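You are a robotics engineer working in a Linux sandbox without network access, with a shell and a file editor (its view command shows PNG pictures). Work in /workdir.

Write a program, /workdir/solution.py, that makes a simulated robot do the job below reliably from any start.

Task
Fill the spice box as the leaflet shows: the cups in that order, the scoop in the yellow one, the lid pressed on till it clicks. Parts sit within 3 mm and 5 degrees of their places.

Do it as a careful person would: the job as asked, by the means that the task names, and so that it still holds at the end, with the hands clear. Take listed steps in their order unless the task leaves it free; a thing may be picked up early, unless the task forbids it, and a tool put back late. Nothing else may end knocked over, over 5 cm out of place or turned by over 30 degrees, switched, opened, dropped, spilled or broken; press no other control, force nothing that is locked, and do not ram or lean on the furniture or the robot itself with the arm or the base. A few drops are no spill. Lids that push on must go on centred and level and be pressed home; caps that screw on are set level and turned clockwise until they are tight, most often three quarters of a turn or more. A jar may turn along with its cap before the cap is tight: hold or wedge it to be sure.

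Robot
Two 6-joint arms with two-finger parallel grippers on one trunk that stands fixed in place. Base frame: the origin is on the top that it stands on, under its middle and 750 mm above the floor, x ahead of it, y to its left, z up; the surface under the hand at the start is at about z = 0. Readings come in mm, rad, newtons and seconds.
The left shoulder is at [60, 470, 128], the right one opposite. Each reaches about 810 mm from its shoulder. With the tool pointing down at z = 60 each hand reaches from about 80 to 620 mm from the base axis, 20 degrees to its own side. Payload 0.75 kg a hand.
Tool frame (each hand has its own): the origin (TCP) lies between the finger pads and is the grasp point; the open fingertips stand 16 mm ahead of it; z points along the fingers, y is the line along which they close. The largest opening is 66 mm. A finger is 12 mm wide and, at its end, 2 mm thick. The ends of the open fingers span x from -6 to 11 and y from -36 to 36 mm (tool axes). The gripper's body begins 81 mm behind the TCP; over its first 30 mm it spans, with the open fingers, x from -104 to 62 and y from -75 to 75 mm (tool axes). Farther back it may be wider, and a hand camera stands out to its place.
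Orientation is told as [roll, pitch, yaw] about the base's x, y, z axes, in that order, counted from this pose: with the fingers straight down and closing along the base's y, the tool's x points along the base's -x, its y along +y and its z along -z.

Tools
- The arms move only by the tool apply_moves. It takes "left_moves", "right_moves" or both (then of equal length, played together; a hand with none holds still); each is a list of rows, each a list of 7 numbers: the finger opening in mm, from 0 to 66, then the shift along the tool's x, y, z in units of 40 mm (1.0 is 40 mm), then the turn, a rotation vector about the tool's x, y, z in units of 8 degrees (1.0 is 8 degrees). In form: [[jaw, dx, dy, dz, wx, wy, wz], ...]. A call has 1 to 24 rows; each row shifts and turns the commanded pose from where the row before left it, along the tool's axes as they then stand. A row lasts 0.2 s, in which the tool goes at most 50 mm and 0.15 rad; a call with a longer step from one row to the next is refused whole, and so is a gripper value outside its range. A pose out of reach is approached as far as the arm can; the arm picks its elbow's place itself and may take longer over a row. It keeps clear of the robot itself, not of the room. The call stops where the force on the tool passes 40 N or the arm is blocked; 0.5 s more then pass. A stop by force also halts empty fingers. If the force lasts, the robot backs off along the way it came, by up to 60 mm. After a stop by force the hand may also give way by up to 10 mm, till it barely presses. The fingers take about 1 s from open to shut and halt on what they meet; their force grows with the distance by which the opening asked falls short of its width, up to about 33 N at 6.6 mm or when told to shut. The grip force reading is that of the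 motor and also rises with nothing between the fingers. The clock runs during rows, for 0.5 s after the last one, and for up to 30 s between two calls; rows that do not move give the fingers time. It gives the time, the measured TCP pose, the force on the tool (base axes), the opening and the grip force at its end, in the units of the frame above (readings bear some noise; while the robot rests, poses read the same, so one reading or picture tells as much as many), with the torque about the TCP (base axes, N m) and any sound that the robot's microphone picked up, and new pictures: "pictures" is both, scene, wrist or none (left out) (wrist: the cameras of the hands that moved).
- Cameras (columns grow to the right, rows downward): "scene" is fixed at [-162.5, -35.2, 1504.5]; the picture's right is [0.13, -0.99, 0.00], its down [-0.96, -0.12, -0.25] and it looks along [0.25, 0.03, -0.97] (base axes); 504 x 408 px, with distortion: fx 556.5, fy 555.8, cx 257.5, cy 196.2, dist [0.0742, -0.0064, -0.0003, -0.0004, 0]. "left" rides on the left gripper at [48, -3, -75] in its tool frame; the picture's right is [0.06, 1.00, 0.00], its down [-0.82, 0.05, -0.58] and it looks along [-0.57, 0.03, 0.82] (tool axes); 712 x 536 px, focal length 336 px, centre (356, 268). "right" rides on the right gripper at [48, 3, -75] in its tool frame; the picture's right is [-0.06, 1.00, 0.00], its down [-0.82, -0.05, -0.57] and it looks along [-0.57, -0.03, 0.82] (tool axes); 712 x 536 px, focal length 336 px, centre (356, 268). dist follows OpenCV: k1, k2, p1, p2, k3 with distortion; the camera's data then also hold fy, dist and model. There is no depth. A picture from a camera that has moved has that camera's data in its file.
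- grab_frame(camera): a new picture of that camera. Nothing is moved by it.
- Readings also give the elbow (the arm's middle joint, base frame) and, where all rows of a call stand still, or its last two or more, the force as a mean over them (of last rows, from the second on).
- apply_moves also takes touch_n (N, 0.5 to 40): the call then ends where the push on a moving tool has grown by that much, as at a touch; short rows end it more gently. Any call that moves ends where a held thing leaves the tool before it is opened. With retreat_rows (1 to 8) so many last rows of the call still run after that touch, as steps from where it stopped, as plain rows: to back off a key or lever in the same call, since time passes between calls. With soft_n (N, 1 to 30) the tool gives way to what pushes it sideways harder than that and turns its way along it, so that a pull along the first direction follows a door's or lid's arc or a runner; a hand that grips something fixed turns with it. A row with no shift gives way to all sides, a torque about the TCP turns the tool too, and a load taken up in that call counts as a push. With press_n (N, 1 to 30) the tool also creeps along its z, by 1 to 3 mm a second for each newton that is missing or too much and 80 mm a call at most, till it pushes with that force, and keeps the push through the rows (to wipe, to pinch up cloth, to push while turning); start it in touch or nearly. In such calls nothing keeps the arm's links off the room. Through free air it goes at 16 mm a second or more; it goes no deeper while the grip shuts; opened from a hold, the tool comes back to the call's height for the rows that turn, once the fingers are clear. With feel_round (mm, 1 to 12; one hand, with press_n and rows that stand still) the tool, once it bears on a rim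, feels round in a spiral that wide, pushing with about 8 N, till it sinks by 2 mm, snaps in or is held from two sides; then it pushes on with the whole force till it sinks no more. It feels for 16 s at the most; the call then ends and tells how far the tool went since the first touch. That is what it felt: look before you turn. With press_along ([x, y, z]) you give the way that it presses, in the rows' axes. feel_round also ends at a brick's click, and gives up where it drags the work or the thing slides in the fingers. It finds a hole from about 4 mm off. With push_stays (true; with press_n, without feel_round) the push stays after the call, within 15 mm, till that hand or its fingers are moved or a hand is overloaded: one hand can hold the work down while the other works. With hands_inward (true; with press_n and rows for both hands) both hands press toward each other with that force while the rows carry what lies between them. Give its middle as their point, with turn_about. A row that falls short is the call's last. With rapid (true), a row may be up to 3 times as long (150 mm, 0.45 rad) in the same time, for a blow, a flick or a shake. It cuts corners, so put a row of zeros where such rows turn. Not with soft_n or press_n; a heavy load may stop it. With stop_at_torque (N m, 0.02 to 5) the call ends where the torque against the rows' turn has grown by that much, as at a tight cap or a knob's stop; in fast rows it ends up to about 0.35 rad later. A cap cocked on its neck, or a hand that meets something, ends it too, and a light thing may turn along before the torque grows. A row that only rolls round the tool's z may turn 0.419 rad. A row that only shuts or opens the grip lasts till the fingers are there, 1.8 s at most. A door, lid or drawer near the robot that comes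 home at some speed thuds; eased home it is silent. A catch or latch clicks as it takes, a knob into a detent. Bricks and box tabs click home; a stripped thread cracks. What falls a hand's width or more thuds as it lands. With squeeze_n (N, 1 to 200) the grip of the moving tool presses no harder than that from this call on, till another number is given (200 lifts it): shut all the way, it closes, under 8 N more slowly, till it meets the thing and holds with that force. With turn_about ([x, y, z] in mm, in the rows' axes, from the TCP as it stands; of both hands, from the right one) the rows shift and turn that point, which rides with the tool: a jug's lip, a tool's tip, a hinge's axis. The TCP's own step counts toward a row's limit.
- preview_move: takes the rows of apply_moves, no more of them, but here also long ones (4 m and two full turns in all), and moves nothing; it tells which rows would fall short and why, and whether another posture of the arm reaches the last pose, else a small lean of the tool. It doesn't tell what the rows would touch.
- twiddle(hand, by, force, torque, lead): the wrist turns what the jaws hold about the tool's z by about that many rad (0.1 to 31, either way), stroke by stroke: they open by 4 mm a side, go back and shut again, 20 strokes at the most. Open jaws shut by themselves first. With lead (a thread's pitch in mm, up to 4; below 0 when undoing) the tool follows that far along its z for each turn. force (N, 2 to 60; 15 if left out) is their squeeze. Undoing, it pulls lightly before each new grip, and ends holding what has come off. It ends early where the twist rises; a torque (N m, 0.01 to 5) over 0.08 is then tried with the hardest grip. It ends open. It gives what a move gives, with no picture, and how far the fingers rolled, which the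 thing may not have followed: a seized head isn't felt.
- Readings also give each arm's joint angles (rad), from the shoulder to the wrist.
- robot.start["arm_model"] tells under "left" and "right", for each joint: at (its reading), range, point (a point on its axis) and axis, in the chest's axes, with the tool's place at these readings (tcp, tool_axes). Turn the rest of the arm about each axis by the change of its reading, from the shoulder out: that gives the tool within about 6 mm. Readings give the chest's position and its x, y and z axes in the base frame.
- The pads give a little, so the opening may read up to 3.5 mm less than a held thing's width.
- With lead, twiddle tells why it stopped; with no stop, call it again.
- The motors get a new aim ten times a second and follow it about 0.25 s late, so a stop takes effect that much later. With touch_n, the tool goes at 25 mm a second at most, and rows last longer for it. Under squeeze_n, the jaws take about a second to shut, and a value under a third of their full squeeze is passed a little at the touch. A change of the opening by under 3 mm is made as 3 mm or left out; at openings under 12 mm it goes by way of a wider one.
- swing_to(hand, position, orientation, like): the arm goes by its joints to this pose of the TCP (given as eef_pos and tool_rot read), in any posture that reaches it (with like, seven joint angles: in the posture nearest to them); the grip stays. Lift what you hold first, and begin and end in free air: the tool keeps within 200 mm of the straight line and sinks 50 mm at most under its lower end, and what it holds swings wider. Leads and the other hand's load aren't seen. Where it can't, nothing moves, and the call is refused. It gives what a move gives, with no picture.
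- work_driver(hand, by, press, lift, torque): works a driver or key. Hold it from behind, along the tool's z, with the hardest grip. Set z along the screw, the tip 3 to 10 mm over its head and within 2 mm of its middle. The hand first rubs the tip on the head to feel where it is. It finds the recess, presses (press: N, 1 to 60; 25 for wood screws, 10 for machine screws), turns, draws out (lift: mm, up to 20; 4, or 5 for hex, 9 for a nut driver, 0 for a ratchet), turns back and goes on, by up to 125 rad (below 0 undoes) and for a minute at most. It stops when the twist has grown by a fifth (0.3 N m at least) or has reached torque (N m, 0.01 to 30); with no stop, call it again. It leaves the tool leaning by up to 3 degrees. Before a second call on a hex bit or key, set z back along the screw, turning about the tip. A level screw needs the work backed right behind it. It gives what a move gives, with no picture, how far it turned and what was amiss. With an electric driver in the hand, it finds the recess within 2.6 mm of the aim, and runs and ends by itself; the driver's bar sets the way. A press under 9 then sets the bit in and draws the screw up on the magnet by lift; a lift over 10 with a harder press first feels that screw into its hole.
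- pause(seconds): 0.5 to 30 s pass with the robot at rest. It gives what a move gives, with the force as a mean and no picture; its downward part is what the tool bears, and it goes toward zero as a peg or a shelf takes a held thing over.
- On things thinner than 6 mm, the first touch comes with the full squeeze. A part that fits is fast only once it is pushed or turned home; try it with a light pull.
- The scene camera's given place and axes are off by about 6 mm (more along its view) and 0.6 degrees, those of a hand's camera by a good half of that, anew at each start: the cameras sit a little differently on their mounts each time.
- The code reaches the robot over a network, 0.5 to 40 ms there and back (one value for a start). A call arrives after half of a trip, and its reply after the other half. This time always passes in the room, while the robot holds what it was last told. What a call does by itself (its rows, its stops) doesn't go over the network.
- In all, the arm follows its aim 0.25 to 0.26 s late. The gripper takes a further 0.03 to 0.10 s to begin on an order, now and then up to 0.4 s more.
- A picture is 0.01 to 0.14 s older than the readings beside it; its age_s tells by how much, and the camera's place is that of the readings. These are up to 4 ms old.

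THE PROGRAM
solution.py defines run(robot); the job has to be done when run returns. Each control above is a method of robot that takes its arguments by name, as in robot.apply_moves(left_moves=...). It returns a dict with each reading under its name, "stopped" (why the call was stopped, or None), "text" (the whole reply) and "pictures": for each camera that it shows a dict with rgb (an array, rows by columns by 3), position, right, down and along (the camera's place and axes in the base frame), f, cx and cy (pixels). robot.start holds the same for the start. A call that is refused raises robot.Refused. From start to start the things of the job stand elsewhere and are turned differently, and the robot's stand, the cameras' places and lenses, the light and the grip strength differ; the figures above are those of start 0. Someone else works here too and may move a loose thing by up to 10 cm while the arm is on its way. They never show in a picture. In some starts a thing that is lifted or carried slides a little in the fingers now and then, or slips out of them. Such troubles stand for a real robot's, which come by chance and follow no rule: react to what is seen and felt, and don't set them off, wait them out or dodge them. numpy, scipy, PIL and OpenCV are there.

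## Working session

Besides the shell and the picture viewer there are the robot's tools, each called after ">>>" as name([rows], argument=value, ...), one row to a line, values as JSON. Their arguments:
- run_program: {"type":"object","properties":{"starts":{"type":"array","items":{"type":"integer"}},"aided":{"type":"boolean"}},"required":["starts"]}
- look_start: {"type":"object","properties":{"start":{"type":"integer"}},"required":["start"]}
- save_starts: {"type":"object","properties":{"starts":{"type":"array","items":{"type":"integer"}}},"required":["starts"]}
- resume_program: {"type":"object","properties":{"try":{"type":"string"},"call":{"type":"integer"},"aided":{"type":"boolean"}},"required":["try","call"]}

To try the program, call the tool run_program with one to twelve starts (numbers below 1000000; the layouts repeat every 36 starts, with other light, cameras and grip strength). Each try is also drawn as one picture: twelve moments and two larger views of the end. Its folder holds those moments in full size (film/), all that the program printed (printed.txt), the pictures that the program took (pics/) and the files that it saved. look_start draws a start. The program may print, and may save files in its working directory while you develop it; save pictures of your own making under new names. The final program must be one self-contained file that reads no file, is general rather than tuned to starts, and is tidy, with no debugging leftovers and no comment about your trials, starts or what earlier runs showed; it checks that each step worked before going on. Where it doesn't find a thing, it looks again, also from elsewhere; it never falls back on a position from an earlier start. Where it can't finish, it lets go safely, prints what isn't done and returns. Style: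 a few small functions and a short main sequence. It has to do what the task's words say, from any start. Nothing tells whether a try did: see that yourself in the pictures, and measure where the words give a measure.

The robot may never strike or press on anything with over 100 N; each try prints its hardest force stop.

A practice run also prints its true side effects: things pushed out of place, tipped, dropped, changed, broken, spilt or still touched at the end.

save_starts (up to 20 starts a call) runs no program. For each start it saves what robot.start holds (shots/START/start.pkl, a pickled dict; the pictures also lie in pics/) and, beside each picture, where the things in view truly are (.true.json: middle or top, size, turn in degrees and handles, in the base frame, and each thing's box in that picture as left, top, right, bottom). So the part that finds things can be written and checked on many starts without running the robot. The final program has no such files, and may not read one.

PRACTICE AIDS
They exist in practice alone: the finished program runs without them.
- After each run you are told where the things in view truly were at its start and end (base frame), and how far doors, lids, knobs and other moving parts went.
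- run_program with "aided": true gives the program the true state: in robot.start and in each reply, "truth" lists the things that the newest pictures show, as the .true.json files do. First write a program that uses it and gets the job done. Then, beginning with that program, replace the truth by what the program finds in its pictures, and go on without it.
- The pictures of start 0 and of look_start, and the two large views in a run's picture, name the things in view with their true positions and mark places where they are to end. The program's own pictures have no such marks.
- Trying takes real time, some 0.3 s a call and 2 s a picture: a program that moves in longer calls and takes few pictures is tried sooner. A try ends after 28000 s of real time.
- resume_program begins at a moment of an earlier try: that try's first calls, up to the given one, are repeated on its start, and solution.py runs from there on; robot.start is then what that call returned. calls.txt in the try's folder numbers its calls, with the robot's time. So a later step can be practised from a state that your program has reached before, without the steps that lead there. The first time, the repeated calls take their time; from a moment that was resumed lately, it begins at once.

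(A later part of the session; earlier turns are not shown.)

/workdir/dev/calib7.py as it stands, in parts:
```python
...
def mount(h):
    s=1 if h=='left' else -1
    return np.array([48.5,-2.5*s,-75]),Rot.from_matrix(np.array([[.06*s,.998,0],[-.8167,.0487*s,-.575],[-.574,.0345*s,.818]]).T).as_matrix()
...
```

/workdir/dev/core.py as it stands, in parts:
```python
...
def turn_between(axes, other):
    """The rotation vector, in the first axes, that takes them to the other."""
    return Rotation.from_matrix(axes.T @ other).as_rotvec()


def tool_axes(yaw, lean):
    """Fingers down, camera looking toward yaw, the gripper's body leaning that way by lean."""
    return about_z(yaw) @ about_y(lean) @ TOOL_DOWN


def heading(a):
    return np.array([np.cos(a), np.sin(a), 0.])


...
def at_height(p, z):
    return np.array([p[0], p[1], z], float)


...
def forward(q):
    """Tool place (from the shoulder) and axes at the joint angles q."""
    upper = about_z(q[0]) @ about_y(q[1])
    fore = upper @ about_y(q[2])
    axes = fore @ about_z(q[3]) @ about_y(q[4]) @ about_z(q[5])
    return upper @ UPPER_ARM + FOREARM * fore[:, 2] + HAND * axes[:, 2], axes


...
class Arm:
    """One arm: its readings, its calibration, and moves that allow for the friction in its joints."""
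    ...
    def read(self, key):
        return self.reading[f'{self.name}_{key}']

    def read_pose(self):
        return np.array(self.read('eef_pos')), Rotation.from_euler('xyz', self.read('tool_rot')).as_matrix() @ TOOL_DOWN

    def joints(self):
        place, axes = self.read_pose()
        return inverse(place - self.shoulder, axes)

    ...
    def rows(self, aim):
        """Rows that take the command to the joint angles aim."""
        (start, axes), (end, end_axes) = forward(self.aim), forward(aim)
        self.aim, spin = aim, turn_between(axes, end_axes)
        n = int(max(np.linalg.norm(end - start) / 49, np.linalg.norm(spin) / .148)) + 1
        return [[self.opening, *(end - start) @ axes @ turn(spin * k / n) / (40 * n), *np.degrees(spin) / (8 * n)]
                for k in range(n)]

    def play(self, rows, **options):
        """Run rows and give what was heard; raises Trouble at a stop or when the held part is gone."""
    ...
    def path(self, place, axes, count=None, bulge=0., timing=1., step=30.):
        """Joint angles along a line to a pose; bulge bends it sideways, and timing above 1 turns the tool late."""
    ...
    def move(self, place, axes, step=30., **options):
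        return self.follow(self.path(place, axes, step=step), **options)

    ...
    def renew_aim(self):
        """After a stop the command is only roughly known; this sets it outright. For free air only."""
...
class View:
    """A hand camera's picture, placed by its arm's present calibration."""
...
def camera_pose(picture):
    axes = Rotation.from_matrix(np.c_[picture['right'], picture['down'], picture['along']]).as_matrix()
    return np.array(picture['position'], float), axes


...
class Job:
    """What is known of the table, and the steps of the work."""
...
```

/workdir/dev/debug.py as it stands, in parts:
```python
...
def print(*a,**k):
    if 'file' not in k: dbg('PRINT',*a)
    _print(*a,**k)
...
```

```bash
cd /workdir; grep -n -E "put_in|plan|PRINT|inspect|TRUE|!!" runs/011_start14/out.txt | cut -c1-230 | awk 'NR<=62'
```

```text
59: 135 #64  > put_in turmeric
60: 135 #64   plan turmeric cost 1.3 right lean 0 flip False yaws [135.  60.] from [ 402. -347.    0.] to [313.  25.   4.]
134: 226 #120   inspect turm[0.  0.7] 
135:           TRUE turm[0. 0. 0.]
136: 226 #120  > put_in cardamom
137: 226 #120   plan cardamom cost 0.0 right lean 0 flip False yaws [60. 60.] from [ 228. -126.    0.] to [286. -24.   4.]
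183: 264 #150   inspect turm[0.2 0.4] card[ 0.8 -0.4] 
184:           TRUE turm[1. 0. 0.] card[ 1.6 -1.4  0. ]
185: 264 #150  > put_in salt
186: 264 #150   plan salt cost 0.1 right lean 0 flip False yaws [  0. 120.] from [119. -58.   0.] to [343. -26.   4.]
199: 282 #158   plan salt cost 0.1 right lean 0 flip False yaws [  0. 120.] from [118. -59.   0.] to [343. -26.   4.]
212: 308 #167   plan salt cost 0.1 right lean 0 flip False yaws [  0. 120.] from [118. -58.   0.] to [343. -26.   4.]
270: 364 #208   inspect turm[0.3 0.1] card[-1.3 -0.2] salt[ 0.4 -0.2] 
271:           TRUE turm[1. 0. 0.] card[-0.4 -0.4  0. ] salt[ 0.4 -0.4  0. ]
272: 364 #208  > put_in chilli
273: 364 #208   plan chilli cost 0.1 left lean 0 flip False yaws [330. 180.] from [277. 312.   0.] to [372.  22.   4.]
337: 421 #251   inspect turm[1.5 0.1] card[-1.6  0.7] salt[-3.2 -2.8] chil[ 1.3 -3.3] 
338:           TRUE turm[1. 0. 0.] card[-2.4  0.6  0. ] salt[-3.6 -3.4  0. ] chil[ 1.8 -3.   0. ]
339: 421 #251   plan chilli cost 0.4 left lean 0 flip False yaws [180. 180.] from [376.  18.   4.] to [375.  21.   4.]
349: 422 #253    inspect turm[1.5 0.2] card[-1.6  0.8] salt[-3.3 -2.8] chil[ 1.4 -3.3] 
350:           TRUE turm[1. 0. 0.] card[-2.4  0.6  0. ] salt[-3.6 -3.4  0. ] chil[ 1.8 -3.   0. ]
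359: 425 #255    inspect turm[1.5 0.2] card[-1.5  0.8] salt[-3.2 -2.7] chil[ 1.3 -3.3] 
360:           TRUE turm[1. 0. 0.] card[-2.4  0.6  0. ] salt[-3.6 -3.4  0. ] chil[ 1.8 -3.   0. ]
389: 445 #273   inspect turm[0.8 0.3] card[-1.8  1. ] salt[-3.6 -2.9] chil[ 1.3 -2.6] 
390:           TRUE turm[0. 0. 0.] card[-2.4  0.6  0. ] salt[-4.6 -3.4  0. ] chil[ 0.8 -3.   0. ]
391: 445 #273   plan chilli cost 0.5 left lean 0 flip False yaws [180. 180.] from [377.  18.   4.] to [376.  21.   4.]
401: 446 #275    inspect turm[0.8 0.3] card[-1.8  1. ] salt[-3.6 -2.9] chil[ 1.3 -2.6] 
402:           TRUE turm[0. 0. 0.] card[-2.4  0.6  0. ] salt[-4.6 -3.4  0. ] chil[ 0.8 -3.   0. ]
411: 448 #277    inspect turm[0.9 0.3] card[-1.7  1. ] salt[-3.5 -2.9] chil[ 1.4 -2.6] 
412:           TRUE turm[0. 0. 0.] card[-2.4  0.6  0. ] salt[-4.6 -3.4  0. ] chil[ 0.8 -3.   0. ]
443: 470 #297   inspect turm[0.8 0.4] card[-2.1  1.2] salt[-3.9 -2.9] chil[ 1.2 -2.7] 
444:           TRUE turm[0. 0. 0.] card[-3.4  0.6  0. ] salt[-4.6 -3.4  0. ] chil[ 0.8 -3.   0. ]
445: 470 #297   plan chilli cost 0.6 left lean 0 flip False yaws [180. 180.] from [377.  18.   4.] to [376.  20.   4.]
455: 472 #299    inspect turm[0.7 0.1] card[-2.2  0.9] salt[-3.9 -3.3] chil[ 1.1 -3. ] 
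456:           TRUE turm[0. 0. 0.] card[-3.4  0.6  0. ] salt[-4.6 -3.4  0. ] chil[ 0.8 -3.   0. ]
465: 474 #301    inspect turm[0.9 0.3] card[-2.   1.1] salt[-3.7 -3.1] chil[ 1.2 -2.8] 
466:           TRUE turm[0. 0. 0.] card[-3.4  0.6  0. ] salt[-4.6 -3.4  0. ] chil[ 0.8 -3.   0. ]
493: 491 #317   inspect turm[0.8 0.2] card[-2.1  1. ] salt[-3.9 -3.1] chil[ 1.3 -2.8] 
494:           TRUE turm[0. 0. 0.] card[-3.4  0.6  0. ] salt[-4.6 -3.4  0. ] chil[ 0.8 -3.   0. ]
495: 491 #317   plan chilli cost 0.7 left lean 0 flip False yaws [180. 180.] from [378.  18.   4.] to [376.  20.   4.]
505: 493 #319    inspect turm[0.8 0.3] card[-2.1  1.1] salt[-3.9 -3.1] chil[ 1.4 -2.8] 
506:           TRUE turm[0. 0. 0.] card[-3.4  0.6  0. ] salt[-4.6 -3.4  0. ] chil[ 0.8 -3.   0. ]
515: 495 #321    inspect turm[0.8 0.3] card[-2.1  1.1] salt[-3.7 -3. ] chil[ 1.4 -2.7] 
516:           TRUE turm[0. 0. 0.] card[-3.4  0.6  0. ] salt[-4.6 -3.4  0. ] chil[ 0.8 -3.   0. ]
541: 512 #335   inspect turm[0.6 0.1] card[-2.2  0.9] salt[-4.  -3.3] chil[ 1.  -2.1] 
542:           TRUE turm[0. 0. 0.] card[-3.4  0.6  0. ] salt[-4.6 -3.4  0. ] chil[ 0.8 -2.   0. ]
543: 512 #335   plan chilli cost 0.5 left lean 0 flip False yaws [180. 180.] from [378.  18.   4.] to [377.  20.   4.]
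553: 513 #337    inspect turm[0.8 0.4] card[-2.1  1.2] salt[-3.9 -3. ] chil[ 1.1 -1.8] 
554:           TRUE turm[0. 0. 0.] card[-3.4  0.6  0. ] salt[-4.6 -3.4  0. ] chil[ 0.8 -2.   0. ]
563: 515 #339    inspect turm[0.9 0.2] card[-2.  1.] salt[-3.7 -3.1] chil[ 1.2 -2. ] 
564:           TRUE turm[0. 0. 0.] card[-3.4  0.6  0. ] salt[-4.6 -3.4  0. ] chil[ 0.8 -2.   0. ]
598: 540 #362   inspect turm[0.6 0.1] card[-2.8  1.2] salt[-4.6 -3.5] chil[ 1.3 -3.6] 
599:           TRUE turm[0. 0. 0.] card[-3.4  0.6  0. ] salt[-4.6 -4.4  0. ] chil[ 1.8 -4.   0. ]
600: 540 #362   plan chilli cost 1.5 left lean 12 flip False yaws [180. 180.] from [380.  16.   4.] to [378.  20.   4.]
610: 542 #364    inspect turm[ 0.3 -0.1] card[-3.   1.1] salt[-5.  -3.7] chil[ 0.9 -3.8] 
611:           TRUE turm[0. 0. 0.] card[-3.4  0.6  0. ] salt[-4.6 -4.4  0. ] chil[ 1.8 -4.   0. ]
620: 544 #366    inspect turm[ 0.4 -0.1] card[-3.   1.1] salt[-4.9 -3.7] chil[ 0.9 -3.9] 
621:           TRUE turm[0. 0. 0.] card[-3.4  0.6  0. ] salt[-4.6 -4.4  0. ] chil[ 1.8 -4.   0. ]
659: 570 #391   inspect turm[0.8 0. ] card[-3.1  1.5] salt[-5.  -3.8] chil[ 1.2 -1.3] 
660:           TRUE turm[0. 0. 0.] card[-4.4  1.6  0. ] salt[-5.6 -4.4  0. ] chil[ 0.8 -2.   0. ]
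661: 570 #391  > put_in cumin
662: 570 #391   plan cumin cost 0.1 left lean 0 flip False yaws [300. 240.] from [254. 202.   0.] to [352.  70.   4.]
```

```bash
cd /workdir; sed -n '288,388p' runs/011_start14/out.txt | cut -c1-170 | grep -v "look view"
```

```text
 385 #220   follow l 8 [274.2 313.7 111.4] e [-0.1 -0.  -0. ] F [-0.2, -1.2, -7.5] gap 54.6
 393 #222   follow l 24 [376.5  22.5 106.9] e [ 0.3  1.9 -4.5] F [-4.3, 8.8, -1.5] gap 54.6
 394 #223   follow l 2 [375.8  22.4  97.8] e [-0.3 -0.6 -3.6] F [4.3, -5.1, 3.0] gap 54.6
 394 #223   > line_up cup
 394 #224    fit 48 reach 20 at [373.64  21.37  53.29] shift [-0.42  1.2   0.47] tilt [0.7 0.8 0. ] score 0.74 seen 0.73
 394 #224    fit 240 reach 14 at [313.29  21.38  -0.55] shift [-1.16 -0.32 -0.55] tilt [-0.   0.1  0. ] score 0.59 seen 0.49
 395 #225    follow l 1 [374.5  20.9  97.5] e [-1.7  0.3 -0.4] F [-4.8, 8.2, 0.3] gap 54.6
 396 #226    follow l 1 [375.2  18.7  96.7] e [ 0.4 -0.4 -0.8] F [-5.1, 8.2, -0.5] gap 54.6
 397 #227    follow l 1 [374.9  18.5  96.8] e [ 0.4 -0.8 -2.5] F [5.8, -8.7, 0.1] gap 54.6
 398 #228    follow l 1 [375.   20.   98.2] e [-0.7  0.2 -1.2] F [-6.6, 8.4, -5.6] gap 54.6
 399 #229    follow l 1 [375.4  19.3  99. ] e [-0.1  0.1  0.8] F [-4.5, 7.3, -4.4] gap 54.6
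 399 #230    fit 48 reach 20 at [373.31  18.18  54.63] shift [0.17 0.03 0.12] tilt [0.1 0.7 0. ] score 0.76 seen 0.73
 399 #230    fit 240 reach 14 at [313.57  21.39  -0.46] shift [ 0.28  0.   -0.46] tilt [ 0. -0.  0.] score 0.61 seen 0.49
 401 #231   follow l 5 [374.4  19.9  76.2] e [ 0.5 -0.5 -1.7] F [-7.6, 10.4, -0.6] gap 54.6
 401 #232   fit 48 reach 20 at [371.49  19.97  31.66] shift [0.07 0.04 0.05] tilt [1.9 1.6 0. ] score 0.78 seen 0.73
 403 #233   follow l 8 [376.2  15.   58.6] e [ 5.  -1.3  4.9] F [0.5, -0.5, 2.9] gap 54.6
 403 #233   > line_up cup
 403 #234    fit 48 reach 20 at [374.01  14.04  14.2 ] shift [-0.02 -0.03 -0.01] tilt [0.5 1.  0. ] score 0.75 seen 0.73
 403 #234    fit 240 reach 14 at [315.78  20.85  -0.54] shift [ 2.21 -0.54 -0.54] tilt [-0.4  0.3  0. ] score 0.44 seen 0.59
 404 #235    follow l 1 [376.8  17.7  50.7] e [-0.2 -0.4 -1.5] F [-4.2, 6.1, 0.9] gap 54.6
 405 #236    follow l 1 [376.9  17.8  50.5] e [-0.4 -0.4 -0.2] F [-4.2, 5.0, 0.8] gap 54.6
 406 #237    follow l 1 [376.9  17.9  50.3] e [-0.5 -0.3 -0.2] F [-3.7, 5.7, 1.6] gap 54.6
 406 #238    fit 48 reach 20 at [374.77  17.91   6.06] shift [ 0.1  -0.09  0.08] tilt [1.7 0.9 0. ] score 0.77 seen 0.73
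 406 #238    fit 240 reach 14 at [317.45  20.95   0.53] shift [1.67 0.1  0.53] tilt [0.  0.4 0. ] score 0.45 seen 0.61
 407 #239    follow l 1 [377.8  18.3  50. ] e [-0.7 -0.4 -3.2] F [9.1, -14.5, -0.3] gap 54.6
 408 #240    follow l 1 [377.8  18.3  50.1] e [-0.7 -0.3 -3.1] F [8.7, -14.0, 0.8] gap 54.6
 409 #241    follow l 1 [377.8  18.4  50.1] e [-0.8 -0.2 -3.1] F [8.1, -13.3, 0.5] gap 54.6
 410 #242    follow l 1 [377.8  18.4  50.3] e [-0.7 -0.2 -2.9] F [-3.7, 3.9, -5.1] gap 54.6
 411 #243    follow l 1 [377.8  18.2  50.8] e [-0.6 -0.4 -2.4] F [-2.5, 0.9, -4.2] gap 54.6
 412 #244    follow l 1 [377.8  18.2  51.1] e [-0.7 -0.3  0.3] F [-1.2, 1.6, -4.2] gap 54.6
 413 #245    follow l 1 [377.9  18.1  51.3] e [-0.5 -0.3  0.2] F [-1.7, 0.4, -3.1] gap 54.6
 414 #246    follow l 1 [378.   18.   51.3] e [-0.4 -0.3 -0. ] F [-1.0, -0.1, -3.7] gap 54.6
 414 #246   > set_down
 415 #247    follow l 1 [378.1  18.   49.5] e [0.6 0.1 1.8] F [-7.8, 11.5, 2.7] gap 54.6
 417 #248    grip (59,) gap 58.5 0.0 [378.2  18.   49.5] F [0.8, -1.1, -0.3]
 419 #249   follow l 7 [379.1  17.9  99.4] e [ 0.6  0.7 -5.6] F [-9.3, 14.2, -4.5] gap 58.5
 421 #250   grip (66,) gap 65.4 0.0 [379.2  17.9  99.6] F [-3.9, 7.0, -2.6]
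 421 #251   fit 288 reach 14 at [317.42  21.22   0.33] shift [-0.02  0.27  0.33] tilt [-0.2  0.2  0. ] score 0.43 seen 0.83
 421 #251   fit 96 reach 5 at [317.81  20.56   0.78] shift [ 0.38 -0.66  0.45] tilt [0. 0. 0.] score 0.68 seen 0.68
 421 #251   fit 48 reach 10 at [319.27  20.66   4.57] shift [ 1.18  0.   -0.21] tilt [0. 0. 0.] score 0.87 seen 1.00
 421 #251   fit 48 reach 10 at [287.63 -28.29   4.58] shift [-0.29  0.92 -0.21] tilt [0. 0. 0.] score 0.92 seen 1.00
 421 #251   fit 48 reach 10 at [343.19 -31.86   4.92] shift [-3.69 -2.63  0.13] tilt [0. 0. 0.] score 0.86 seen 0.54
 421 #251   fit 48 reach 10 at [376.37  17.22   4.59] shift [ 1.32 -3.34 -0.2 ] tilt [0. 0. 0.] score 0.79 seen 1.00
 421 #251   inspect turm[1.5 0.1] card[-1.6  0.7] salt[-3.2 -2.8] chil[ 1.3 -3.3] 
           TRUE turm[1. 0. 0.] card[-2.4  0.6  0. ] salt[-3.6 -3.4  0. ] chil[ 1.8 -3.   0. ]
 421 #251   plan chilli cost 0.4 left lean 0 flip False yaws [180. 180.] from [376.  18.   4.] to [375.  21.   4.]
 421 #251   > pick chilli
 422 #252    follow l 4 [377.5  16.5 115.5] e [ 0.8 -1.2  5.5] F [-11.7, 17.8, -4.9] gap 65.4
 422 #253    fit 288 reach 14 at [317.63  20.61   0.61] shift [ 0.21 -0.61  0.61] tilt [-0. -0.  0.] score 0.80 seen 0.85
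 422 #253    fit 96 reach 5 at [317.64  20.53   0.7 ] shift [ 0.01 -0.08  0.09] tilt [0. 0. 0.] score 0.69 seen 0.71
 422 #253    fit 48 reach 10 at [319.09  20.72   4.52] shift [-0.01  0.1  -0.18] tilt [0. 0. 0.] score 0.86 seen 1.00
 422 #253    fit 48 reach 10 at [287.46 -28.23   4.54] shift [-0.    0.08 -0.16] tilt [0. 0. 0.] score 0.93 seen 1.00
 422 #253    fit 48 reach 10 at [342.98 -31.8    4.85] shift [-0.04  0.09  0.15] tilt [0. 0. 0.] score 0.91 seen 0.71
 422 #253    fit 48 reach 10 at [376.25  17.28   4.63] shift [ 0.05  0.08 -0.07] tilt [0. 0. 0.] score 0.82 seen 1.00
 422 #253    inspect turm[1.5 0.2] card[-1.6  0.8] salt[-3.3 -2.8] chil[ 1.4 -3.3] 
           TRUE turm[1. 0. 0.] card[-2.4  0.6  0. ] salt[-3.6 -3.4  0. ] chil[ 1.8 -3.   0. ]
 425 #254    follow l 6 [378.5  17.5  75.8] e [-0.   0.3  1.8] F [-2.0, 2.8, 2.4] gap 65.4
 425 #255    fit 288 reach 14 at [317.35  20.73   0.4 ] shift [-0.28  0.12  0.4 ] tilt [0.  0.1 0. ] score 0.78 seen 0.80
 425 #255    fit 96 reach 5 at [317.47  20.73   0.66] shift [0.12 0.01 0.26] tilt [0. 0. 0.] score 0.64 seen 0.64
 425 #255    fit 48 reach 10 at [318.93  20.94   4.4 ] shift [ 0.01  0.01 -0.26] tilt [0. 0. 0.] score 0.88 seen 1.00
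 425 #255    fit 48 reach 10 at [287.34 -28.02   4.41] shift [ 0.05  0.01 -0.26] tilt [0. 0. 0.] score 0.92 seen 1.00
 425 #255    fit 48 reach 10 at [342.89 -31.56   4.71] shift [0.07 0.03 0.05] tilt [0. 0. 0.] score 0.90 seen 0.52
 425 #255    fit 48 reach 10 at [376.03  17.45   4.37] shift [-0.05 -0.03 -0.29] tilt [0. 0. 0.] score 0.81 seen 1.00
 425 #255    inspect turm[1.5 0.2] card[-1.5  0.8] salt[-3.2 -2.7] chil[ 1.3 -3.3] 
           TRUE turm[1. 0. 0.] card[-2.4  0.6  0. ] salt[-3.6 -3.4  0. ] chil[ 1.8 -3.   0. ]
 426 #256    grip (61,) gap 60.6 0.1 [378.8  17.6  72. ] F [3.4, -4.6, 3.5]
 427 #257    follow l 1 [377.   18.3  69.4] e [-1.3 -0.3  1.4] F [-11.3, 15.4, -1.3] gap 60.6
 428 #258    follow l 1 [378.3  15.8  68.9] e [ 1.5 -0.6 -0.4] F [-1.8, 2.5, 1.8] gap 60.6
 429 #259    follow l 1 [377.5  17.9  67. ] e [-0.6 -0.  -2. ] F [3.1, -5.1, 2.3] gap 60.6
 431 #260    follow l 7 [377.   17.9  49.9] e [-0.9 -0.5  0.9] F [2.4, -2.7, 4.4] gap 60.6
 432 #261    grip (0, 20) gap 54.3 18.0 [377.4  17.9  48.3] F [7.5, -9.0, 10.7]
 433 #262   follow l 3 [375.7  19.5  51.6] e [-2.3 -0.5 -0.7] F [-5.0, 6.5, -5.3] gap 54.3
 434 #263   follow l 2 [375.6  19.5  52. ] e [-0.1 -0.1 -1.3] F [-3.4, 6.0, -5.0] gap 54.3
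 434 #263   > line_up cup
 434 #264    fit 48 reach 20 at [373.58  18.71   7.94] shift [-1.32  0.89 -0.2 ] tilt [0.4 0.8 0. ] score 0.73 seen 0.73
 434 #264    fit 240 reach 14 at [317.31  20.66   0.59] shift [-0.04 -0.06  0.59] tilt [0.2 0.  0. ] score 0.66 seen 0.61
 436 #265    follow l 1 [377.7  17.9  52.4] e [ 0.6 -0.3  0.3] F [0.2, -2.2, -2.4] gap 54.3
 436 #266    follow l 1 [378.1  18.9  53.4] e [-0.1  0.6  1. ] F [-1.5, 1.4, -2.9] gap 54.3
 438 #267    follow l 1 [376.9  18.1  53.4] e [-0.1 -0.9  0.1] F [-2.4, 3.7, -3.0] gap 54.3
 438 #268    follow l 1 [378.1  18.6  53.8] e [0.2 0.4 0.3] F [1.4, -1.7, -1.5] gap 54.3
 438 #268   > set_down
 440 #269    follow l 2 [377.8  18.7  49. ] e [ 0.7 -0.1  1.4] F [2.5, -3.9, 4.2] gap 54.3
 441 #270    grip (59,) gap 59.4 0.0 [378.   18.8  49. ] F [1.0, -0.4, -0.3]
 444 #271   follow l 7 [377.8  19.3  97. ] e [-0.5  0.2 -8. ] F [0.2, -1.4, -5.8] gap 59.4
 445 #272   grip (66,) gap 66.0 0.1 [377.8  19.3  97.7] F [2.7, -3.3, -4.1]
 445 #273   fit 288 reach 14 at [318.54  20.69   1.29] shift [1.23 0.03 1.29] tilt [ 0.1 -0.3  0. ] score 0.61 seen 0.82
 445 #273   fit 96 reach 5 at [318.31  20.5    0.86] shift [-0.23 -0.2  -0.43] tilt [0. 0. 0.] score 0.68 seen 0.68
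 445 #273   fit 48 reach 10 at [319.12  20.8    4.64] shift [-0.65  0.1  -0.22] tilt [0. 0. 0.] score 0.88 seen 1.00
 445 #273   fit 48 reach 10 at [287.85 -28.1    4.64] shift [-0.33  0.16 -0.22] tilt [0. 0. 0.] score 0.93 seen 1.00
 445 #273   fit 48 reach 10 at [343.37 -32.     4.96] shift [-0.36 -0.2   0.1 ] tilt [0. 0. 0.] score 0.90 seen 0.54
 445 #273   fit 48 reach 10 at [376.86  17.91   4.56] shift [ 1.3  -2.58 -0.3 ] tilt [0. 0. 0.] score 0.82 seen 1.00
```

```bash
cd /workdir; cat > dev/f1.py <<'E'

import pickle
def run(robot):
    arm=Arm(robot,'left'); log=[]
    arm.renew_aim()
    def go(tag,aim,wait=0,n=1):
        a0=arm.aim.copy(); rows=[]
        for k in range(n): rows+=arm.rows(a0+(aim-a0)*(k+1)/n)
        arm.play(rows+[[66]+[0]*6]*wait); log.append((tag,arm.aim.copy(),arm.joints(),arm.reading['t'],arm.read('force')))
    for reach in (560,400):
        axes=tool_axes(np.radians(-120),0); place=at_height(arm.shoulder,150)+reach*heading(np.radians(-60))
        arm.move(place,axes); base=arm.joints()
        d=np.array([1,1,1,1,-1,1])
        for sign in (1,-1):
            go('pre',base-sign*d*.09,1,4); go('pre',base-sign*d*.01,1,4)
            for size in (2,4,8):
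                for k in range(8 if size<8 else 5): go((reach,sign,size),arm.aim+sign*d*size/1e3,0)
                go((reach,sign,0),arm.aim,3)
        for k in range(2):
          for sign in (1,-1):
            for n in (1,4):
                go('pre',base-sign*d*.08,1,4)
                go((reach,sign,'long',n),base,0,n); go((reach,sign,0),arm.aim,0); go((reach,sign,0),arm.aim,3)
    pickle.dump(log,open('log.pkl','wb'))
E
cat dev/core.py dev/f1.py > solution.py
```

```text
(no output)
```

>>> run_program(starts=[1,14])

```text
start 1: the program ran to its end; ended at 180 s after 171 calls; force stops 0; side effects: none; picture: runs/012_start1/film.png
truly, at the start (base frame, mm): turmeric cup middle [96.0, -241.0, 20.0], turned -155.0 degrees; chilli cup middle [148.0, 317.0, 20.0], turned 1.0 degrees; salt cup middle [372.0, -365.0, 20.0], turned 90.0 degrees; cardamom cup middle [132.0, 183.0, 20.0], turned 6.0 degrees; lentil cup middle [414.0, 173.0, 20.0], turned 117.0 degrees; mustard cup middle [372.0, 393.0, 20.0], turned 96.0 degrees; cumin cup middle [230.0, 422.0, 20.0], turned 95.0 degrees; spice scoop middle [205.0, -295.0, 5.0], turned 169.0 degrees; spice box lid middle [359.0, -205.0, 18.0], turned -102.0 degrees; spice box middle [310.0, 25.0, 23.0], turned -90.0 degrees; spice box leaflet middle [584.0, 25.0, 133.0], turned -90.0 degrees; rice tin middle [231.0, -490.0, 23.0], turned -90.0 degrees; stew tin middle [361.0, -500.0, 23.0], turned -90.0 degrees
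truly, at the end (base frame, mm): turmeric cup middle [96.0, -241.0, 20.0], turned -155.0 degrees; chilli cup middle [148.0, 317.0, 20.0], turned 1.0 degrees; salt cup middle [372.0, -365.0, 20.0], turned 90.0 degrees; cardamom cup middle [132.0, 183.0, 20.0], turned 6.0 degrees; lentil cup middle [414.0, 173.0, 20.0], turned 117.0 degrees; mustard cup middle [372.0, 393.0, 20.0], turned 96.0 degrees; spice scoop middle [205.0, -295.0, 5.0], turned 169.0 degrees; spice box lid middle [359.0, -205.0, 18.0], turned -102.0 degrees; spice box middle [310.0, 25.0, 23.0], turned -90.0 degrees; spice box leaflet middle [584.0, 25.0, 133.0], turned -90.0 degrees; rice tin middle [231.0, -490.0, 23.0], turned -90.0 degrees; stew tin middle [361.0, -500.0, 23.0], turned -90.0 degrees

start 14: the program ran to its end; ended at 181 s after 172 calls; force stops 0; side effects: none; picture: runs/012_start14/film.png
truly, at the start (base frame, mm): turmeric cup middle [398.0, -348.0, 20.0], turned 180.0 degrees; chilli cup middle [275.0, 312.0, 20.0], turned -178.0 degrees; salt cup middle [116.0, -59.0, 20.0], turned -6.0 degrees; cardamom cup middle [225.0, -126.0, 20.0], turned -169.0 degrees; lentil cup middle [432.0, 252.0, 20.0], turned -19.0 degrees; mustard cup middle [159.0, 124.0, 20.0], turned -12.0 degrees; cumin cup middle [252.0, 202.0, 20.0], turned 84.0 degrees; spice scoop middle [147.0, -252.0, 5.0], turned 6.0 degrees; spice box lid middle [385.0, -210.0, 18.0], turned -90.0 degrees; spice box middle [310.0, 25.0, 23.0], turned -90.0 degrees; spice box leaflet middle [584.0, 25.0, 133.0], turned -90.0 degrees; stew tin middle [361.0, -500.0, 23.0], turned -90.0 degrees; rice tin middle [231.0, -490.0, 23.0], turned -90.0 degrees; tiffin lid middle [483.0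, -555.0, 18.0], turned -90.0 degrees
truly, at the end (base frame, mm): turmeric cup middle [398.0, -348.0, 20.0], turned 180.0 degrees; chilli cup middle [275.0, 312.0, 20.0], turned -178.0 degrees; salt cup middle [116.0, -59.0, 20.0], turned -6.0 degrees; cardamom cup middle [225.0, -126.0, 20.0], turned -169.0 degrees; lentil cup middle [432.0, 252.0, 20.0], turned -19.0 degrees; mustard cup middle [159.0, 124.0, 20.0], turned -12.0 degrees; cumin cup middle [252.0, 202.0, 20.0], turned 84.0 degrees; spice scoop middle [147.0, -252.0, 5.0], turned 6.0 degrees; spice box lid middle [385.0, -210.0, 18.0], turned -90.0 degrees; spice box middle [310.0, 25.0, 23.0], turned -90.0 degrees; spice box leaflet middle [584.0, 25.0, 133.0], turned -90.0 degrees; stew tin middle [361.0, -500.0, 23.0], turned -90.0 degrees; rice tin middle [231.0, -490.0, 23.0], turned -90.0 degrees; tiffin lid middle [483.0, -555.0, 18.0], turned -90.0 degrees
```

```bash
cd /workdir; cat > dev/f2.py <<'E'
import pickle,numpy as np,sys
np.set_printoptions(precision=1,suppress=True,linewidth=200)
for st in sys.argv[1:]:
    L=pickle.load(open(f'runs/012_start{st}/log.pkl','rb'))
    print('start',st)
    for reach in (560,400):
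      for sign in (1,-1):
        R=[(t,a,q) for t,a,q,_,_ in L if t!='pre' and t[:2]==(reach,sign)]
        print(reach,sign,'small steps: lead (mrad) after each;  2x8 | 4x8 | 8x5')
        for j in (0,1,2,3,4):
            print('  j',j,' '.join(('|' if t[2]==0 else '%.0f'%((a-q)[j]*1e3)) for t,a,q in R[:24]),'   LONG',' '.join(('%.0f'%((a-q)[j]*1e3))+(';' if k%3==2 else '') for k,(t,a,q) in enumerate(R[24:])))
E
python3 dev/f2.py 1 14
```

```text
start 1
560 1 small steps: lead (mrad) after each;  2x8 | 4x8 | 8x5
  j 0 2 3 1 1 3 2 3 3 | 3 2 2 1 1 1 4 3 | 4 3 5 3 5 |    LONG 4 4 4; 5 5 5; 4 4 4; 2 2 2;
  j 1 -10 -10 -14 -15 -12 -9 -13 -8 | -11 -7 -6 -2 -6 -9 -13 -6 | -6 -18 -7 -2 -15 |    LONG -21 -18 -21; -18 -18 -16; -32 -39 -37; -21 -21 -21;
  j 2 -6 -7 -14 -26 -7 -11 -11 -15 | -4 -21 -38 -30 -19 -29 -6 -13 | -17 5 -29 -30 0 |    LONG 27 22 25; -18 -20 -24; 39 44 38; -34 -35 -35;
  j 3 0 2 5 6 0 3 5 3 | 3 4 5 6 8 7 3 4 | 3 4 1 5 4 |    LONG 3 2 3; 5 4 4; 5 3 3; 5 4 4;
  j 4 -1 2 7 14 1 3 3 3 | -0 13 21 13 8 13 -1 5 | 6 -7 14 14 -6 |    LONG -21 -16 -19; 4 4 7; -21 -24 -20; 15 16 16;
560 -1 small steps: lead (mrad) after each;  2x8 | 4x8 | 8x5
  j 0 -2 -0 -1 -2 -2 -3 -1 -2 | -3 -5 -5 -2 -1 -2 -2 -3 | -4 -2 -1 -1 -1 |    LONG 2 2 2; -4 -4 -4; -5 -5 -5; 1 1 0;
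  j 1 -32 -26 -35 -34 -30 -36 -33 -37 | -37 -44 -50 -46 -59 -55 -36 -45 | -40 -38 -34 -38 -50 |    LONG -66 -64 -59; -46 -50 -42; -85 -79 -82; -37 -36 -36;
  j 2 -41 -40 -5 -7 -23 5 -14 12 | 1 17 8 24 28 5 -31 -7 | -26 -40 -33 31 22 |    LONG 16 16 10; -14 -2 -16; 55 50 61; -8 2 4;
  j 3 -1 -4 -4 -5 -5 -3 -6 -6 | -6 2 2 -2 -5 -4 -6 -5 | -1 -4 -3 -6 -0 |    LONG -4 -3 -4; -4 -4 -3; -6 -3 -2; -5 -4 -2;
  j 4 18 18 -3 1 10 -3 8 -10 | -4 -13 -8 -18 -18 -3 16 0 | 13 18 13 -20 -19 |    LONG -11 -10 -7; 9 1 10; -31 -29 -34; -3 -8 -9;
400 1 small steps: lead (mrad) after each;  2x8 | 4x8 | 8x5
  j 0 6 3 4 6 2 2 4 2 | 3 5 7 3 3 2 4 2 | 4 4 6 7 8 |    LONG 8 7 7; 7 5 5; 2 1 0; 4 2 2;
  j 1 -2 -0 -6 -4 -3 -2 -7 -4 | -2 -3 -8 -4 -5 -3 -5 -2 | -2 0 -1 0 -1 |    LONG -3 -5 -5; -1 -0 -2; -4 -8 -9; 2 2 1;
  j 2 -1 -4 0 1 0 -0 0 1 | -1 1 3 -0 1 1 0 1 | 1 -2 1 -0 -1 |    LONG 5 5 3; 1 -2 -1; 6 2 3; -1 -3 -4;
  j 3 2 4 1 1 4 6 1 3 | -0 3 1 5 4 7 4 7 | 7 8 3 3 2 |    LONG 7 2 2; -2 -2 -2; 6 1 1; 3 3 4;
  j 4 1 7 2 0 0 2 1 -1 | 1 -3 -5 1 0 -0 2 -1 | -3 0 -1 1 -1 |    LONG -3 -3 -1; -2 1 -1; -3 0 -2; -2 -1 -0;
400 -1 small steps: lead (mrad) after each;  2x8 | 4x8 | 8x5
  j 0 1 1 -2 -1 2 2 2 -0 | -0 -1 1 -3 -2 -2 -1 -0 | -1 -0 0 1 -4 |    LONG -1 -1 -1; -2 2 0; -0 1 1; -0 0 2;
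  j 1 -38 -40 -41 -41 -40 -36 -38 -38 | -40 -36 -39 -38 -39 -42 -38 -36 | -40 -42 -39 -42 -39 |    LONG -41 -37 -36; -42 -39 -40; -34 -35 -33; -44 -43 -42;
  j 2 -10 -8 -9 -10 -9 -12 -11 -10 | -5 -9 -9 -12 -10 -6 -8 -12 | -10 -8 -11 -7 -10 |    LONG -11 -10 -10; -8 -8 -5; -24 -21 -21; -5 -5 -4;
  j 3 -5 1 0 -1 -5 -5 -9 -2 | -6 -4 -8 -3 -1 -4 -5 -4 | -6 -5 -7 -7 -2 |    LONG -6 -4 -3; 0 -1 2; -3 -2 -2; -4 -4 -4;
  j 4 1 -0 1 0 1 4 1 2 | -5 -1 1 2 1 -2 1 5 | 5 -1 3 1 2 |    LONG 3 2 4; 1 1 -2; 11 10 11; -2 -2 -4;
start 14
560 1 small steps: lead (mrad) after each;  2x8 | 4x8 | 8x5
  j 0 2 1 2 3 4 3 2 4 | 3 1 2 3 3 3 3 3 | 3 5 3 3 3 |    LONG 1 0 0; 4 2 2; 6 5 5; 4 3 3;
  j 1 -3 -0 -8 -6 -0 -8 -11 -11 | -10 -8 -13 -6 -3 -7 -7 -4 | -6 -17 -17 -6 -4 |    LONG -16 -22 -22; -20 -18 -16; -15 -14 -13; -34 -36 -35;
  j 2 -4 -18 -11 -14 -32 -22 -8 -11 | -31 -10 -9 -21 -21 -14 -13 -19 | -16 5 -9 -21 -16 |    LONG 15 17 16; 15 12 7; 1 -2 -3; 44 46 45;
  j 3 5 6 5 1 1 3 -0 -0 | 4 3 5 3 1 2 6 3 | 7 4 5 7 6 |    LONG 6 7 6; 2 3 3; 3 2 2; 4 1 1;
  j 4 0 10 4 7 16 12 2 4 | 18 2 4 10 10 2 5 10 | 6 -9 5 9 7 |    LONG -11 -11 -10; -13 -9 -5; -5 -2 -1; -30 -30 -29;
560 -1 small steps: lead (mrad) after each;  2x8 | 4x8 | 8x5
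  j 0 -1 -0 -2 -4 -2 -3 -4 -3 | -3 -3 -3 -1 -2 -2 -2 -4 | -1 -2 -3 -5 -2 |    LONG -1 -1 -1; -1 -1 -0; -3 -3 -3; -0 0 1;
  j 1 -56 -54 -54 -56 -58 -60 -65 -62 | -63 -63 -67 -59 -55 -61 -58 -57 | -62 -68 -67 -70 -65 |    LONG -44 -50 -45; -58 -54 -52; -52 -47 -41; -58 -60 -60;
  j 2 3 9 6 20 20 31 36 43 | 21 25 40 14 -5 18 27 12 | 9 36 31 42 28 |    LONG -25 -1 -6; 10 3 -0; -17 -20 -23; 0 9 12;
  j 3 -3 -5 0 -2 -2 1 -1 -2 | -0 -3 -1 -3 -2 -1 -4 -0 | -6 -1 1 2 -3 |    LONG -5 0 1; -3 -4 -5; -1 -0 -0; -6 -6 -7;
  j 4 -5 -8 -4 -14 -16 -20 -21 -26 | -14 -16 -24 -10 0 -12 -18 -8 | -8 -23 -19 -25 -17 |    LONG 13 -1 1; -7 -4 -2; 7 8 8; -2 -9 -10;
400 1 small steps: lead (mrad) after each;  2x8 | 4x8 | 8x5
  j 0 3 4 3 3 4 5 4 3 | 4 2 3 4 3 4 3 4 | 7 5 5 4 4 |    LONG 4 4 3; 4 4 3; 5 5 5; 4 4 3;
  j 1 -3 -5 -4 -5 -4 -3 -2 -1 | -5 -5 -1 -4 -4 -7 -3 -0 | -3 -2 -2 -2 -2 |    LONG -2 -4 -5; -4 -5 -5; -6 -7 -8; -3 -4 -5;
  j 2 0 2 4 3 2 -0 -1 0 | -0 -1 -4 -0 3 -0 -4 -4 | 1 1 4 1 1 |    LONG 3 3 2; 3 3 1; 5 -1 -0; 1 1 1;
  j 3 7 4 7 7 -1 1 3 5 | 2 5 5 4 7 3 7 1 | 2 5 6 6 5 |    LONG 6 3 4; 4 2 2; 4 1 0; 6 5 6;
  j 4 3 -1 -3 -1 -0 3 2 -1 | -0 3 5 1 -1 1 5 5 | -1 -3 -5 -2 -2 |    LONG -6 -3 -4; -2 -2 0; -2 2 0; -3 -2 -3;
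400 -1 small steps: lead (mrad) after each;  2x8 | 4x8 | 8x5
  j 0 -3 -2 -0 -1 -3 -2 1 0 | -2 -3 -2 -1 0 -3 -4 -2 | -4 -2 -4 -2 -1 |    LONG -6 -4 -3; -2 -0 -1; -3 -3 -2; -1 -0 -1;
  j 1 -40 -38 -39 -38 -38 -37 -38 -39 | -42 -38 -41 -37 -38 -39 -36 -38 | -39 -39 -38 -37 -40 |    LONG -37 -37 -36; -36 -35 -34; -38 -39 -38; -42 -39 -38;
  j 2 -8 -9 -11 -9 -11 -13 -11 -11 | -10 -11 -8 -11 -12 -13 -11 -12 | -9 -11 -12 -14 -10 |    LONG -17 -13 -12; -20 -18 -17; -13 -11 -10; -8 -8 -9;
  j 3 -3 -3 -5 -1 -2 -5 -7 1 | -1 -1 -4 -4 -7 -2 -0 -4 | -3 -8 1 -5 -6 |    LONG -2 -1 -2; -3 -3 -3; -2 0 0; -5 -2 -1;
  j 4 -1 2 3 2 5 6 3 1 | 4 4 2 3 6 4 1 3 | -1 4 3 5 -1 |    LONG 9 5 5; 13 11 12; 4 2 2; -1 -1 1;
```

```bash
cd /workdir; cat > dev/f3.py <<'E'
import sys,pickle,time,types; sys.path.insert(0,'/workdir/dev')
from core import *
np.set_printoptions(precision=2,suppress=True,linewidth=200)
for st in(1,14):
    L=pickle.load(open(f'/workdir/runs/007_start{st}/log.pkl','rb')); S=L[0][1]
    job=Job(types.SimpleNamespace(start=S)); arms={a.name:a for a in job.arms}
    D=[];P=[];C=[]
    for tag,r in L[1:]:
        if tag!='rand': continue
        a=arms[r['hand']]; a.reading=r
        if a.name+'_joint angles' not in r: print(r.keys()); break
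        j=np.array(a.read('joint angles'))[[0,1,3,4,5,6]]
        D.append((a.joints()-j)*1e3); p,ax=forward(j); pp,aa=a.read_pose(); P.append(np.r_[pp-p-a.shoulder,turn_between(ax,aa)*1e3])
        v=View(a,r['pictures'][a.name],66); C.append((v.q-j)*1e3)
    print(a.read('joint angles'),a.read('eef_pos'),a.read('tool_rot'),r['pictures'][a.name]['position'],r['pictures'][a.name]['right'])
    for n,X in(('ik-j',D),('pose-fk',P),('cam-j',C)): print(n,np.mean(X,0),np.std(X,0))
E
python3 dev/f3.py
```

```text
Traceback (most recent call last):
  File "/workdir/dev/f3.py", line 15, in <module>
    print(a.read('joint angles'),a.read('eef_pos'),a.read('tool_rot'),r['pictures'][a.name]['position'],r['pictures'][a.name]['right'])
                                                                      ~~~~~~~~~~~~~^^^^^^^^
KeyError: 'right'
```

```bash
cd /workdir; sed -i "s/        a=arms\[r\['hand'\]\]; a.reading=r/        a=arms[r['hand']]; a.reading=r; last=r/; s/r\['pictures'\]\[a.name\]\['position'\],r\['pictures'\]\[a.name\]\['right'\]/last['pictures'][a.name]['position'],last['pictures'][a.name]['right']/" dev/f3.py; python3 dev/f3.py
```

```text
[1.239, -0.265, 0.0, 1.854, -0.058, 1.599, 0.901] [158.9, -218.7, 228.7] [-0.072, -0.019, 0.338] [ 108.7 -226.8  302.7] [-0.27  0.96 -0.07]
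ik-j [-893.18    0.14    0.03    9.2    -0.12  422.48] [ 960.37    0.78    1.15   83.86    1.21 2147.07]
pose-fk [  -0.01 -262.41   -0.07    1.83   -0.79 -333.07] [   0.25  290.86    0.29  125.45    1.2  1437.43]
cam-j [-892.2    -1.95    2.99    9.57   -1.14  423.27] [ 961.86    2.65    3.97   83.77    1.68 2146.13]
[1.244, -0.26, 0.0, 1.854, -0.061, 1.599, 0.908] [158.0, -218.0, 227.5] [-0.077, -0.017, 0.337] [ 110.4 -226.3  301.4] [-0.27  0.96 -0.08]
ik-j [-895.1    -0.12    0.17   12.9    -0.26  421.46] [ 961.96    0.81    1.04   83.72    1.07 2148.01]
pose-fk [  -0.03 -262.52   -0.01    2.51   -0.65 -332.05] [   0.27  290.95    0.27  125.79    1.01 1436.44]
cam-j [-896.03    2.94   -4.74   12.63    1.65  420.71] [ 959.47    4.74    6.73   83.69    3.35 2149.26]
```

```bash
cd /workdir; sed -i "s/\[\[0,1,3,4,5,6\]\]$/[[0,1,3,4,5,6]]*(np.array([-1,1,1,-1,1,-1]) if a.name=='left' else 1)/" dev/f3.py; python3 dev/f3.py; python3 - <<'E'
import pickle
S=pickle.load(open('/workdir/shots/0/start.pkl','rb')); print(S['arm_model']['left']); print(S['text'][:1500])
E
```

```text
[1.239, -0.265, 0.0, 1.854, -0.058, 1.599, 0.901] [158.9, -218.7, 228.7] [-0.072, -0.019, 0.338] [ 108.7 -226.8  302.7] [-0.27  0.96 -0.07]
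ik-j [-0.03  0.14  0.03 -0.13 -0.12 -0.02] [0.73 0.78 1.15 1.15 1.21 1.26]
pose-fk [-0.01 -0.02 -0.07 -0.23 -0.96  0.02] [0.25 0.22 0.29 0.98 1.03 1.3 ]
cam-j [ 0.95 -1.95  2.99  0.25 -1.14  0.77] [2.35 2.65 3.97 1.21 1.68 3.36]
[1.244, -0.26, 0.0, 1.854, -0.061, 1.599, 0.908] [158.0, -218.0, 227.5] [-0.077, -0.017, 0.337] [ 110.4 -226.3  301.4] [-0.27  0.96 -0.08]
ik-j [-0.   -0.12  0.17  0.   -0.26  0.04] [0.8  0.81 1.04 0.93 1.07 1.42]
pose-fk [-0.03  0.   -0.01  0.03 -0.77  0.03] [0.27 0.24 0.27 0.95 0.97 1.46]
cam-j [-0.93  2.94 -4.74 -0.27  1.65 -0.72] [4.01 4.74 6.73 1.33 3.35 3.81]
{'at': [0.00227, -0.06842, 0.0, 1.72927, -0.00157, 1.49173, 0.00052], 'range': [[-3.05433, 3.05433], [-1.81514, 1.22173], [0.0, 0.0], [0.03491, 3.10669], [-3.05433, 3.05433], [-1.8326, 2.19911], [-3.05433, 3.05433]], 'point': [[60.0, 470.0, -48.0], [60.0, 470.0, 0.0], [60.0, 470.0, 0.0], [98.9, 469.9, 303.4], [298.1, 469.5, 285.4], [397.7, 469.3, 276.4], [396.5, 469.4, 171.6]], 'axis': [[0.0, 0.0, -1.0], [0.0022, 1.0, 0.0], [0.0, 0.0, 0.0], [0.0022, 1.0, 0.0], [-0.9959, 0.0022, 0.0901], [0.0024, 1.0, 0.0015], [0.0112, -0.0015, 0.9999]], 'slides': [False, False, False, False, False, False, False], 'tcp': [395.5, 469.6, 76.7], 'tool_axes': [[-0.9999, 0.001, 0.0104], [0.001, 1.0, 0.0015], [-0.0104, 0.0015, -0.9999]]}
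t: 0.0
left_eef_pos: [395.6, 469.8, 204.8]
left_tool_rot: [0.002, 0.011, 0.0]
left_force: [-0.3, 0.0, -0.5]
left_wrist_torque: [0.0, 0.01, -0.02]
left_finger_gap: 65.9
left_grasp_force: 0.1
left_joint angles: [0.002, -0.068, 0.0, 1.73, -0.002, 1.492, 0.0]
left_elbow: [98.8, 469.8, 431.0]
right_eef_pos: [266.5, -365.4, 335.6]
right_tool_rot: [-0.004, 0.004, 0.002]
right_force: [0.8, -0.2, -0.5]
right_wrist_torque: [-0.02, -0.03, -0.03]
right_finger_gap: 65.9
right_grasp_force: 0.1
right_joint angles: [0.469, -0.354, 0.0, 1.567, 0.0, 1.936, 0.466]
right_elbow: [16.9, -492.1, 430.1]
chest position: [0.0, 0.1, 128.2]
chest axes: [[1.0, 0.0004, 0.0], [-0.0004, 1.0, 0.0], [0.0, 0.0, 1.0]]
```

```bash
cd /workdir; cat > dev/f4.py <<'E'
import sys,pickle,time,types; sys.path.insert(0,'/workdir/dev')
from core import *
np.set_printoptions(precision=2,suppress=True,linewidth=200)
for st in(1,14):
    L=pickle.load(open(f'/workdir/runs/007_start{st}/log.pkl','rb')); S=L[0][1]
    job=Job(types.SimpleNamespace(start=S))
    for a in job.arms:
      M=[];M2=[];D=[]
      for tag,r in [('rand',dict(S,hand=a.name))]+L[1:]:
        if tag!='rand' or r['hand']!=a.name: continue
        a.reading=r
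        j=np.array(a.read('joint angles'))[[0,1,3,4,5,6]]*(np.array([-1,1,1,-1,1,-1]) if a.name=='left' else 1)
        eye,ea=camera_pose(r['pictures'][a.name])
        for (p,ax),m in (((forward(j)[0]+a.shoulder,forward(j)[1]),M),(a.read_pose(),M2)):
            m.append(np.r_[ax.T@(eye-p),turn_between(a.mount[1],ax.T@ea)*1e3])
        D.append((View(a,r['pictures'][a.name],66).q-j)*1e3)
      print(st,a.name,repr(r['pictures'][a.name]['right'].tolist() if hasattr(r['pictures'][a.name]['right'],'tolist') else r['pictures'][a.name]['right']))
      for n,X in(('fk',M),('pose',M2),('q',D)): print('  ',n,'first',X[0],'mean',np.mean(X[1:],0),'std',np.std(X[1:],0))
E
python3 dev/f4.py
```

```text
Traceback (most recent call last):
  File "/workdir/dev/f4.py", line 17, in <module>
    print(st,a.name,repr(r['pictures'][a.name]['right'].tolist() if hasattr(r['pictures'][a.name]['right'],'tolist') else r['pictures'][a.name]['right']))
                                                                            ~~~~~~~~~~~~~^^^^^^^^
KeyError: 'left'
```

```bash
cd /workdir; sed -i "s/repr(r\['pictures'\].*$/[float(x) for x in a.reading['pictures'][a.name]['right']])/" dev/f4.py; python3 dev/f4.py
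```

```text
1 left [0.7981, 0.5978, 0.0758]
   fk first [ 48.15  -1.49 -74.91   0.57   1.34  -1.45] mean [ 48.28  -3.12 -74.67   0.71   0.25  -1.39] std [0.66 0.63 0.28 0.9  0.95 1.05]
   pose first [ 48.43  -2.   -74.89   0.     0.     0.  ] mean [ 48.3   -3.06 -74.84   1.57  -0.27  -0.8 ] std [0.68 0.63 0.18 0.82 0.89 0.48]
   q first [ 1.23 -1.83  3.03 -0.41 -0.72 -0.86] mean [-0.7  -3.3   5.02  0.77 -0.83 -2.06] std [1.73 2.13 3.08 0.73 1.54 1.8 ]
1 right [-0.2713, 0.96, -0.0689]
   fk first [ 48.95   3.74 -75.02  -0.34  -0.13   0.45] mean [ 47.99   3.25 -74.98  -0.97  -1.82  -0.13] std [0.76 0.66 0.3  0.91 1.02 0.83]
   pose first [ 48.77   3.42 -74.99   0.     0.     0.  ] mean [ 47.98   3.21 -75.05   0.07  -1.66  -1.03] std [0.74 0.68 0.17 0.91 0.85 0.56]
   q first [ 0.98  0.27 -0.49 -0.17 -0.11  1.38] mean [ 2.6  -0.59  0.96 -0.28 -1.45  3.59] std [1.61 2.41 3.71 1.35 1.76 1.83]
14 left [0.8013, 0.5933, 0.0774]
   fk first [ 47.41  -3.93 -74.55  -0.63   0.9    0.67] mean [ 47.52  -2.54 -74.79  -1.74   0.18  -0.04] std [0.79 0.95 0.25 0.65 0.97 0.99]
   pose first [ 47.02  -4.08 -74.62   0.     0.     0.  ] mean [ 47.54  -2.51 -74.82  -1.2   -0.27   0.77] std [0.82 0.92 0.18 0.71 0.73 0.63]
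   q first [-0.78 -1.14  1.88  1.14 -0.16 -0.64] mean [ 1.75  5.19 -7.57 -0.78  2.24  1.72] std [2.84 3.85 5.59 1.26 3.28 2.79]
14 right [-0.271, 0.9596, -0.0758]
   fk first [ 46.65   2.47 -75.02  -0.95  -0.44  -0.38] mean [ 47.86   2.5  -75.17  -1.63  -0.54   0.16] std [0.98 0.83 0.31 0.9  0.8  0.93]
   pose first [ 46.57   2.62 -75.2    0.     0.     0.  ] mean [ 47.85   2.46 -75.23  -0.64  -0.03  -0.68] std [0.96 0.89 0.18 0.63 0.67 0.72]
   q first [ 0.19 -0.65  1.29 -1.06 -0.94  0.14] mean [-3.61  0.69 -1.92  0.24  1.06 -3.15] std [3.12 4.46 6.59 1.2  3.32 3.07]
```

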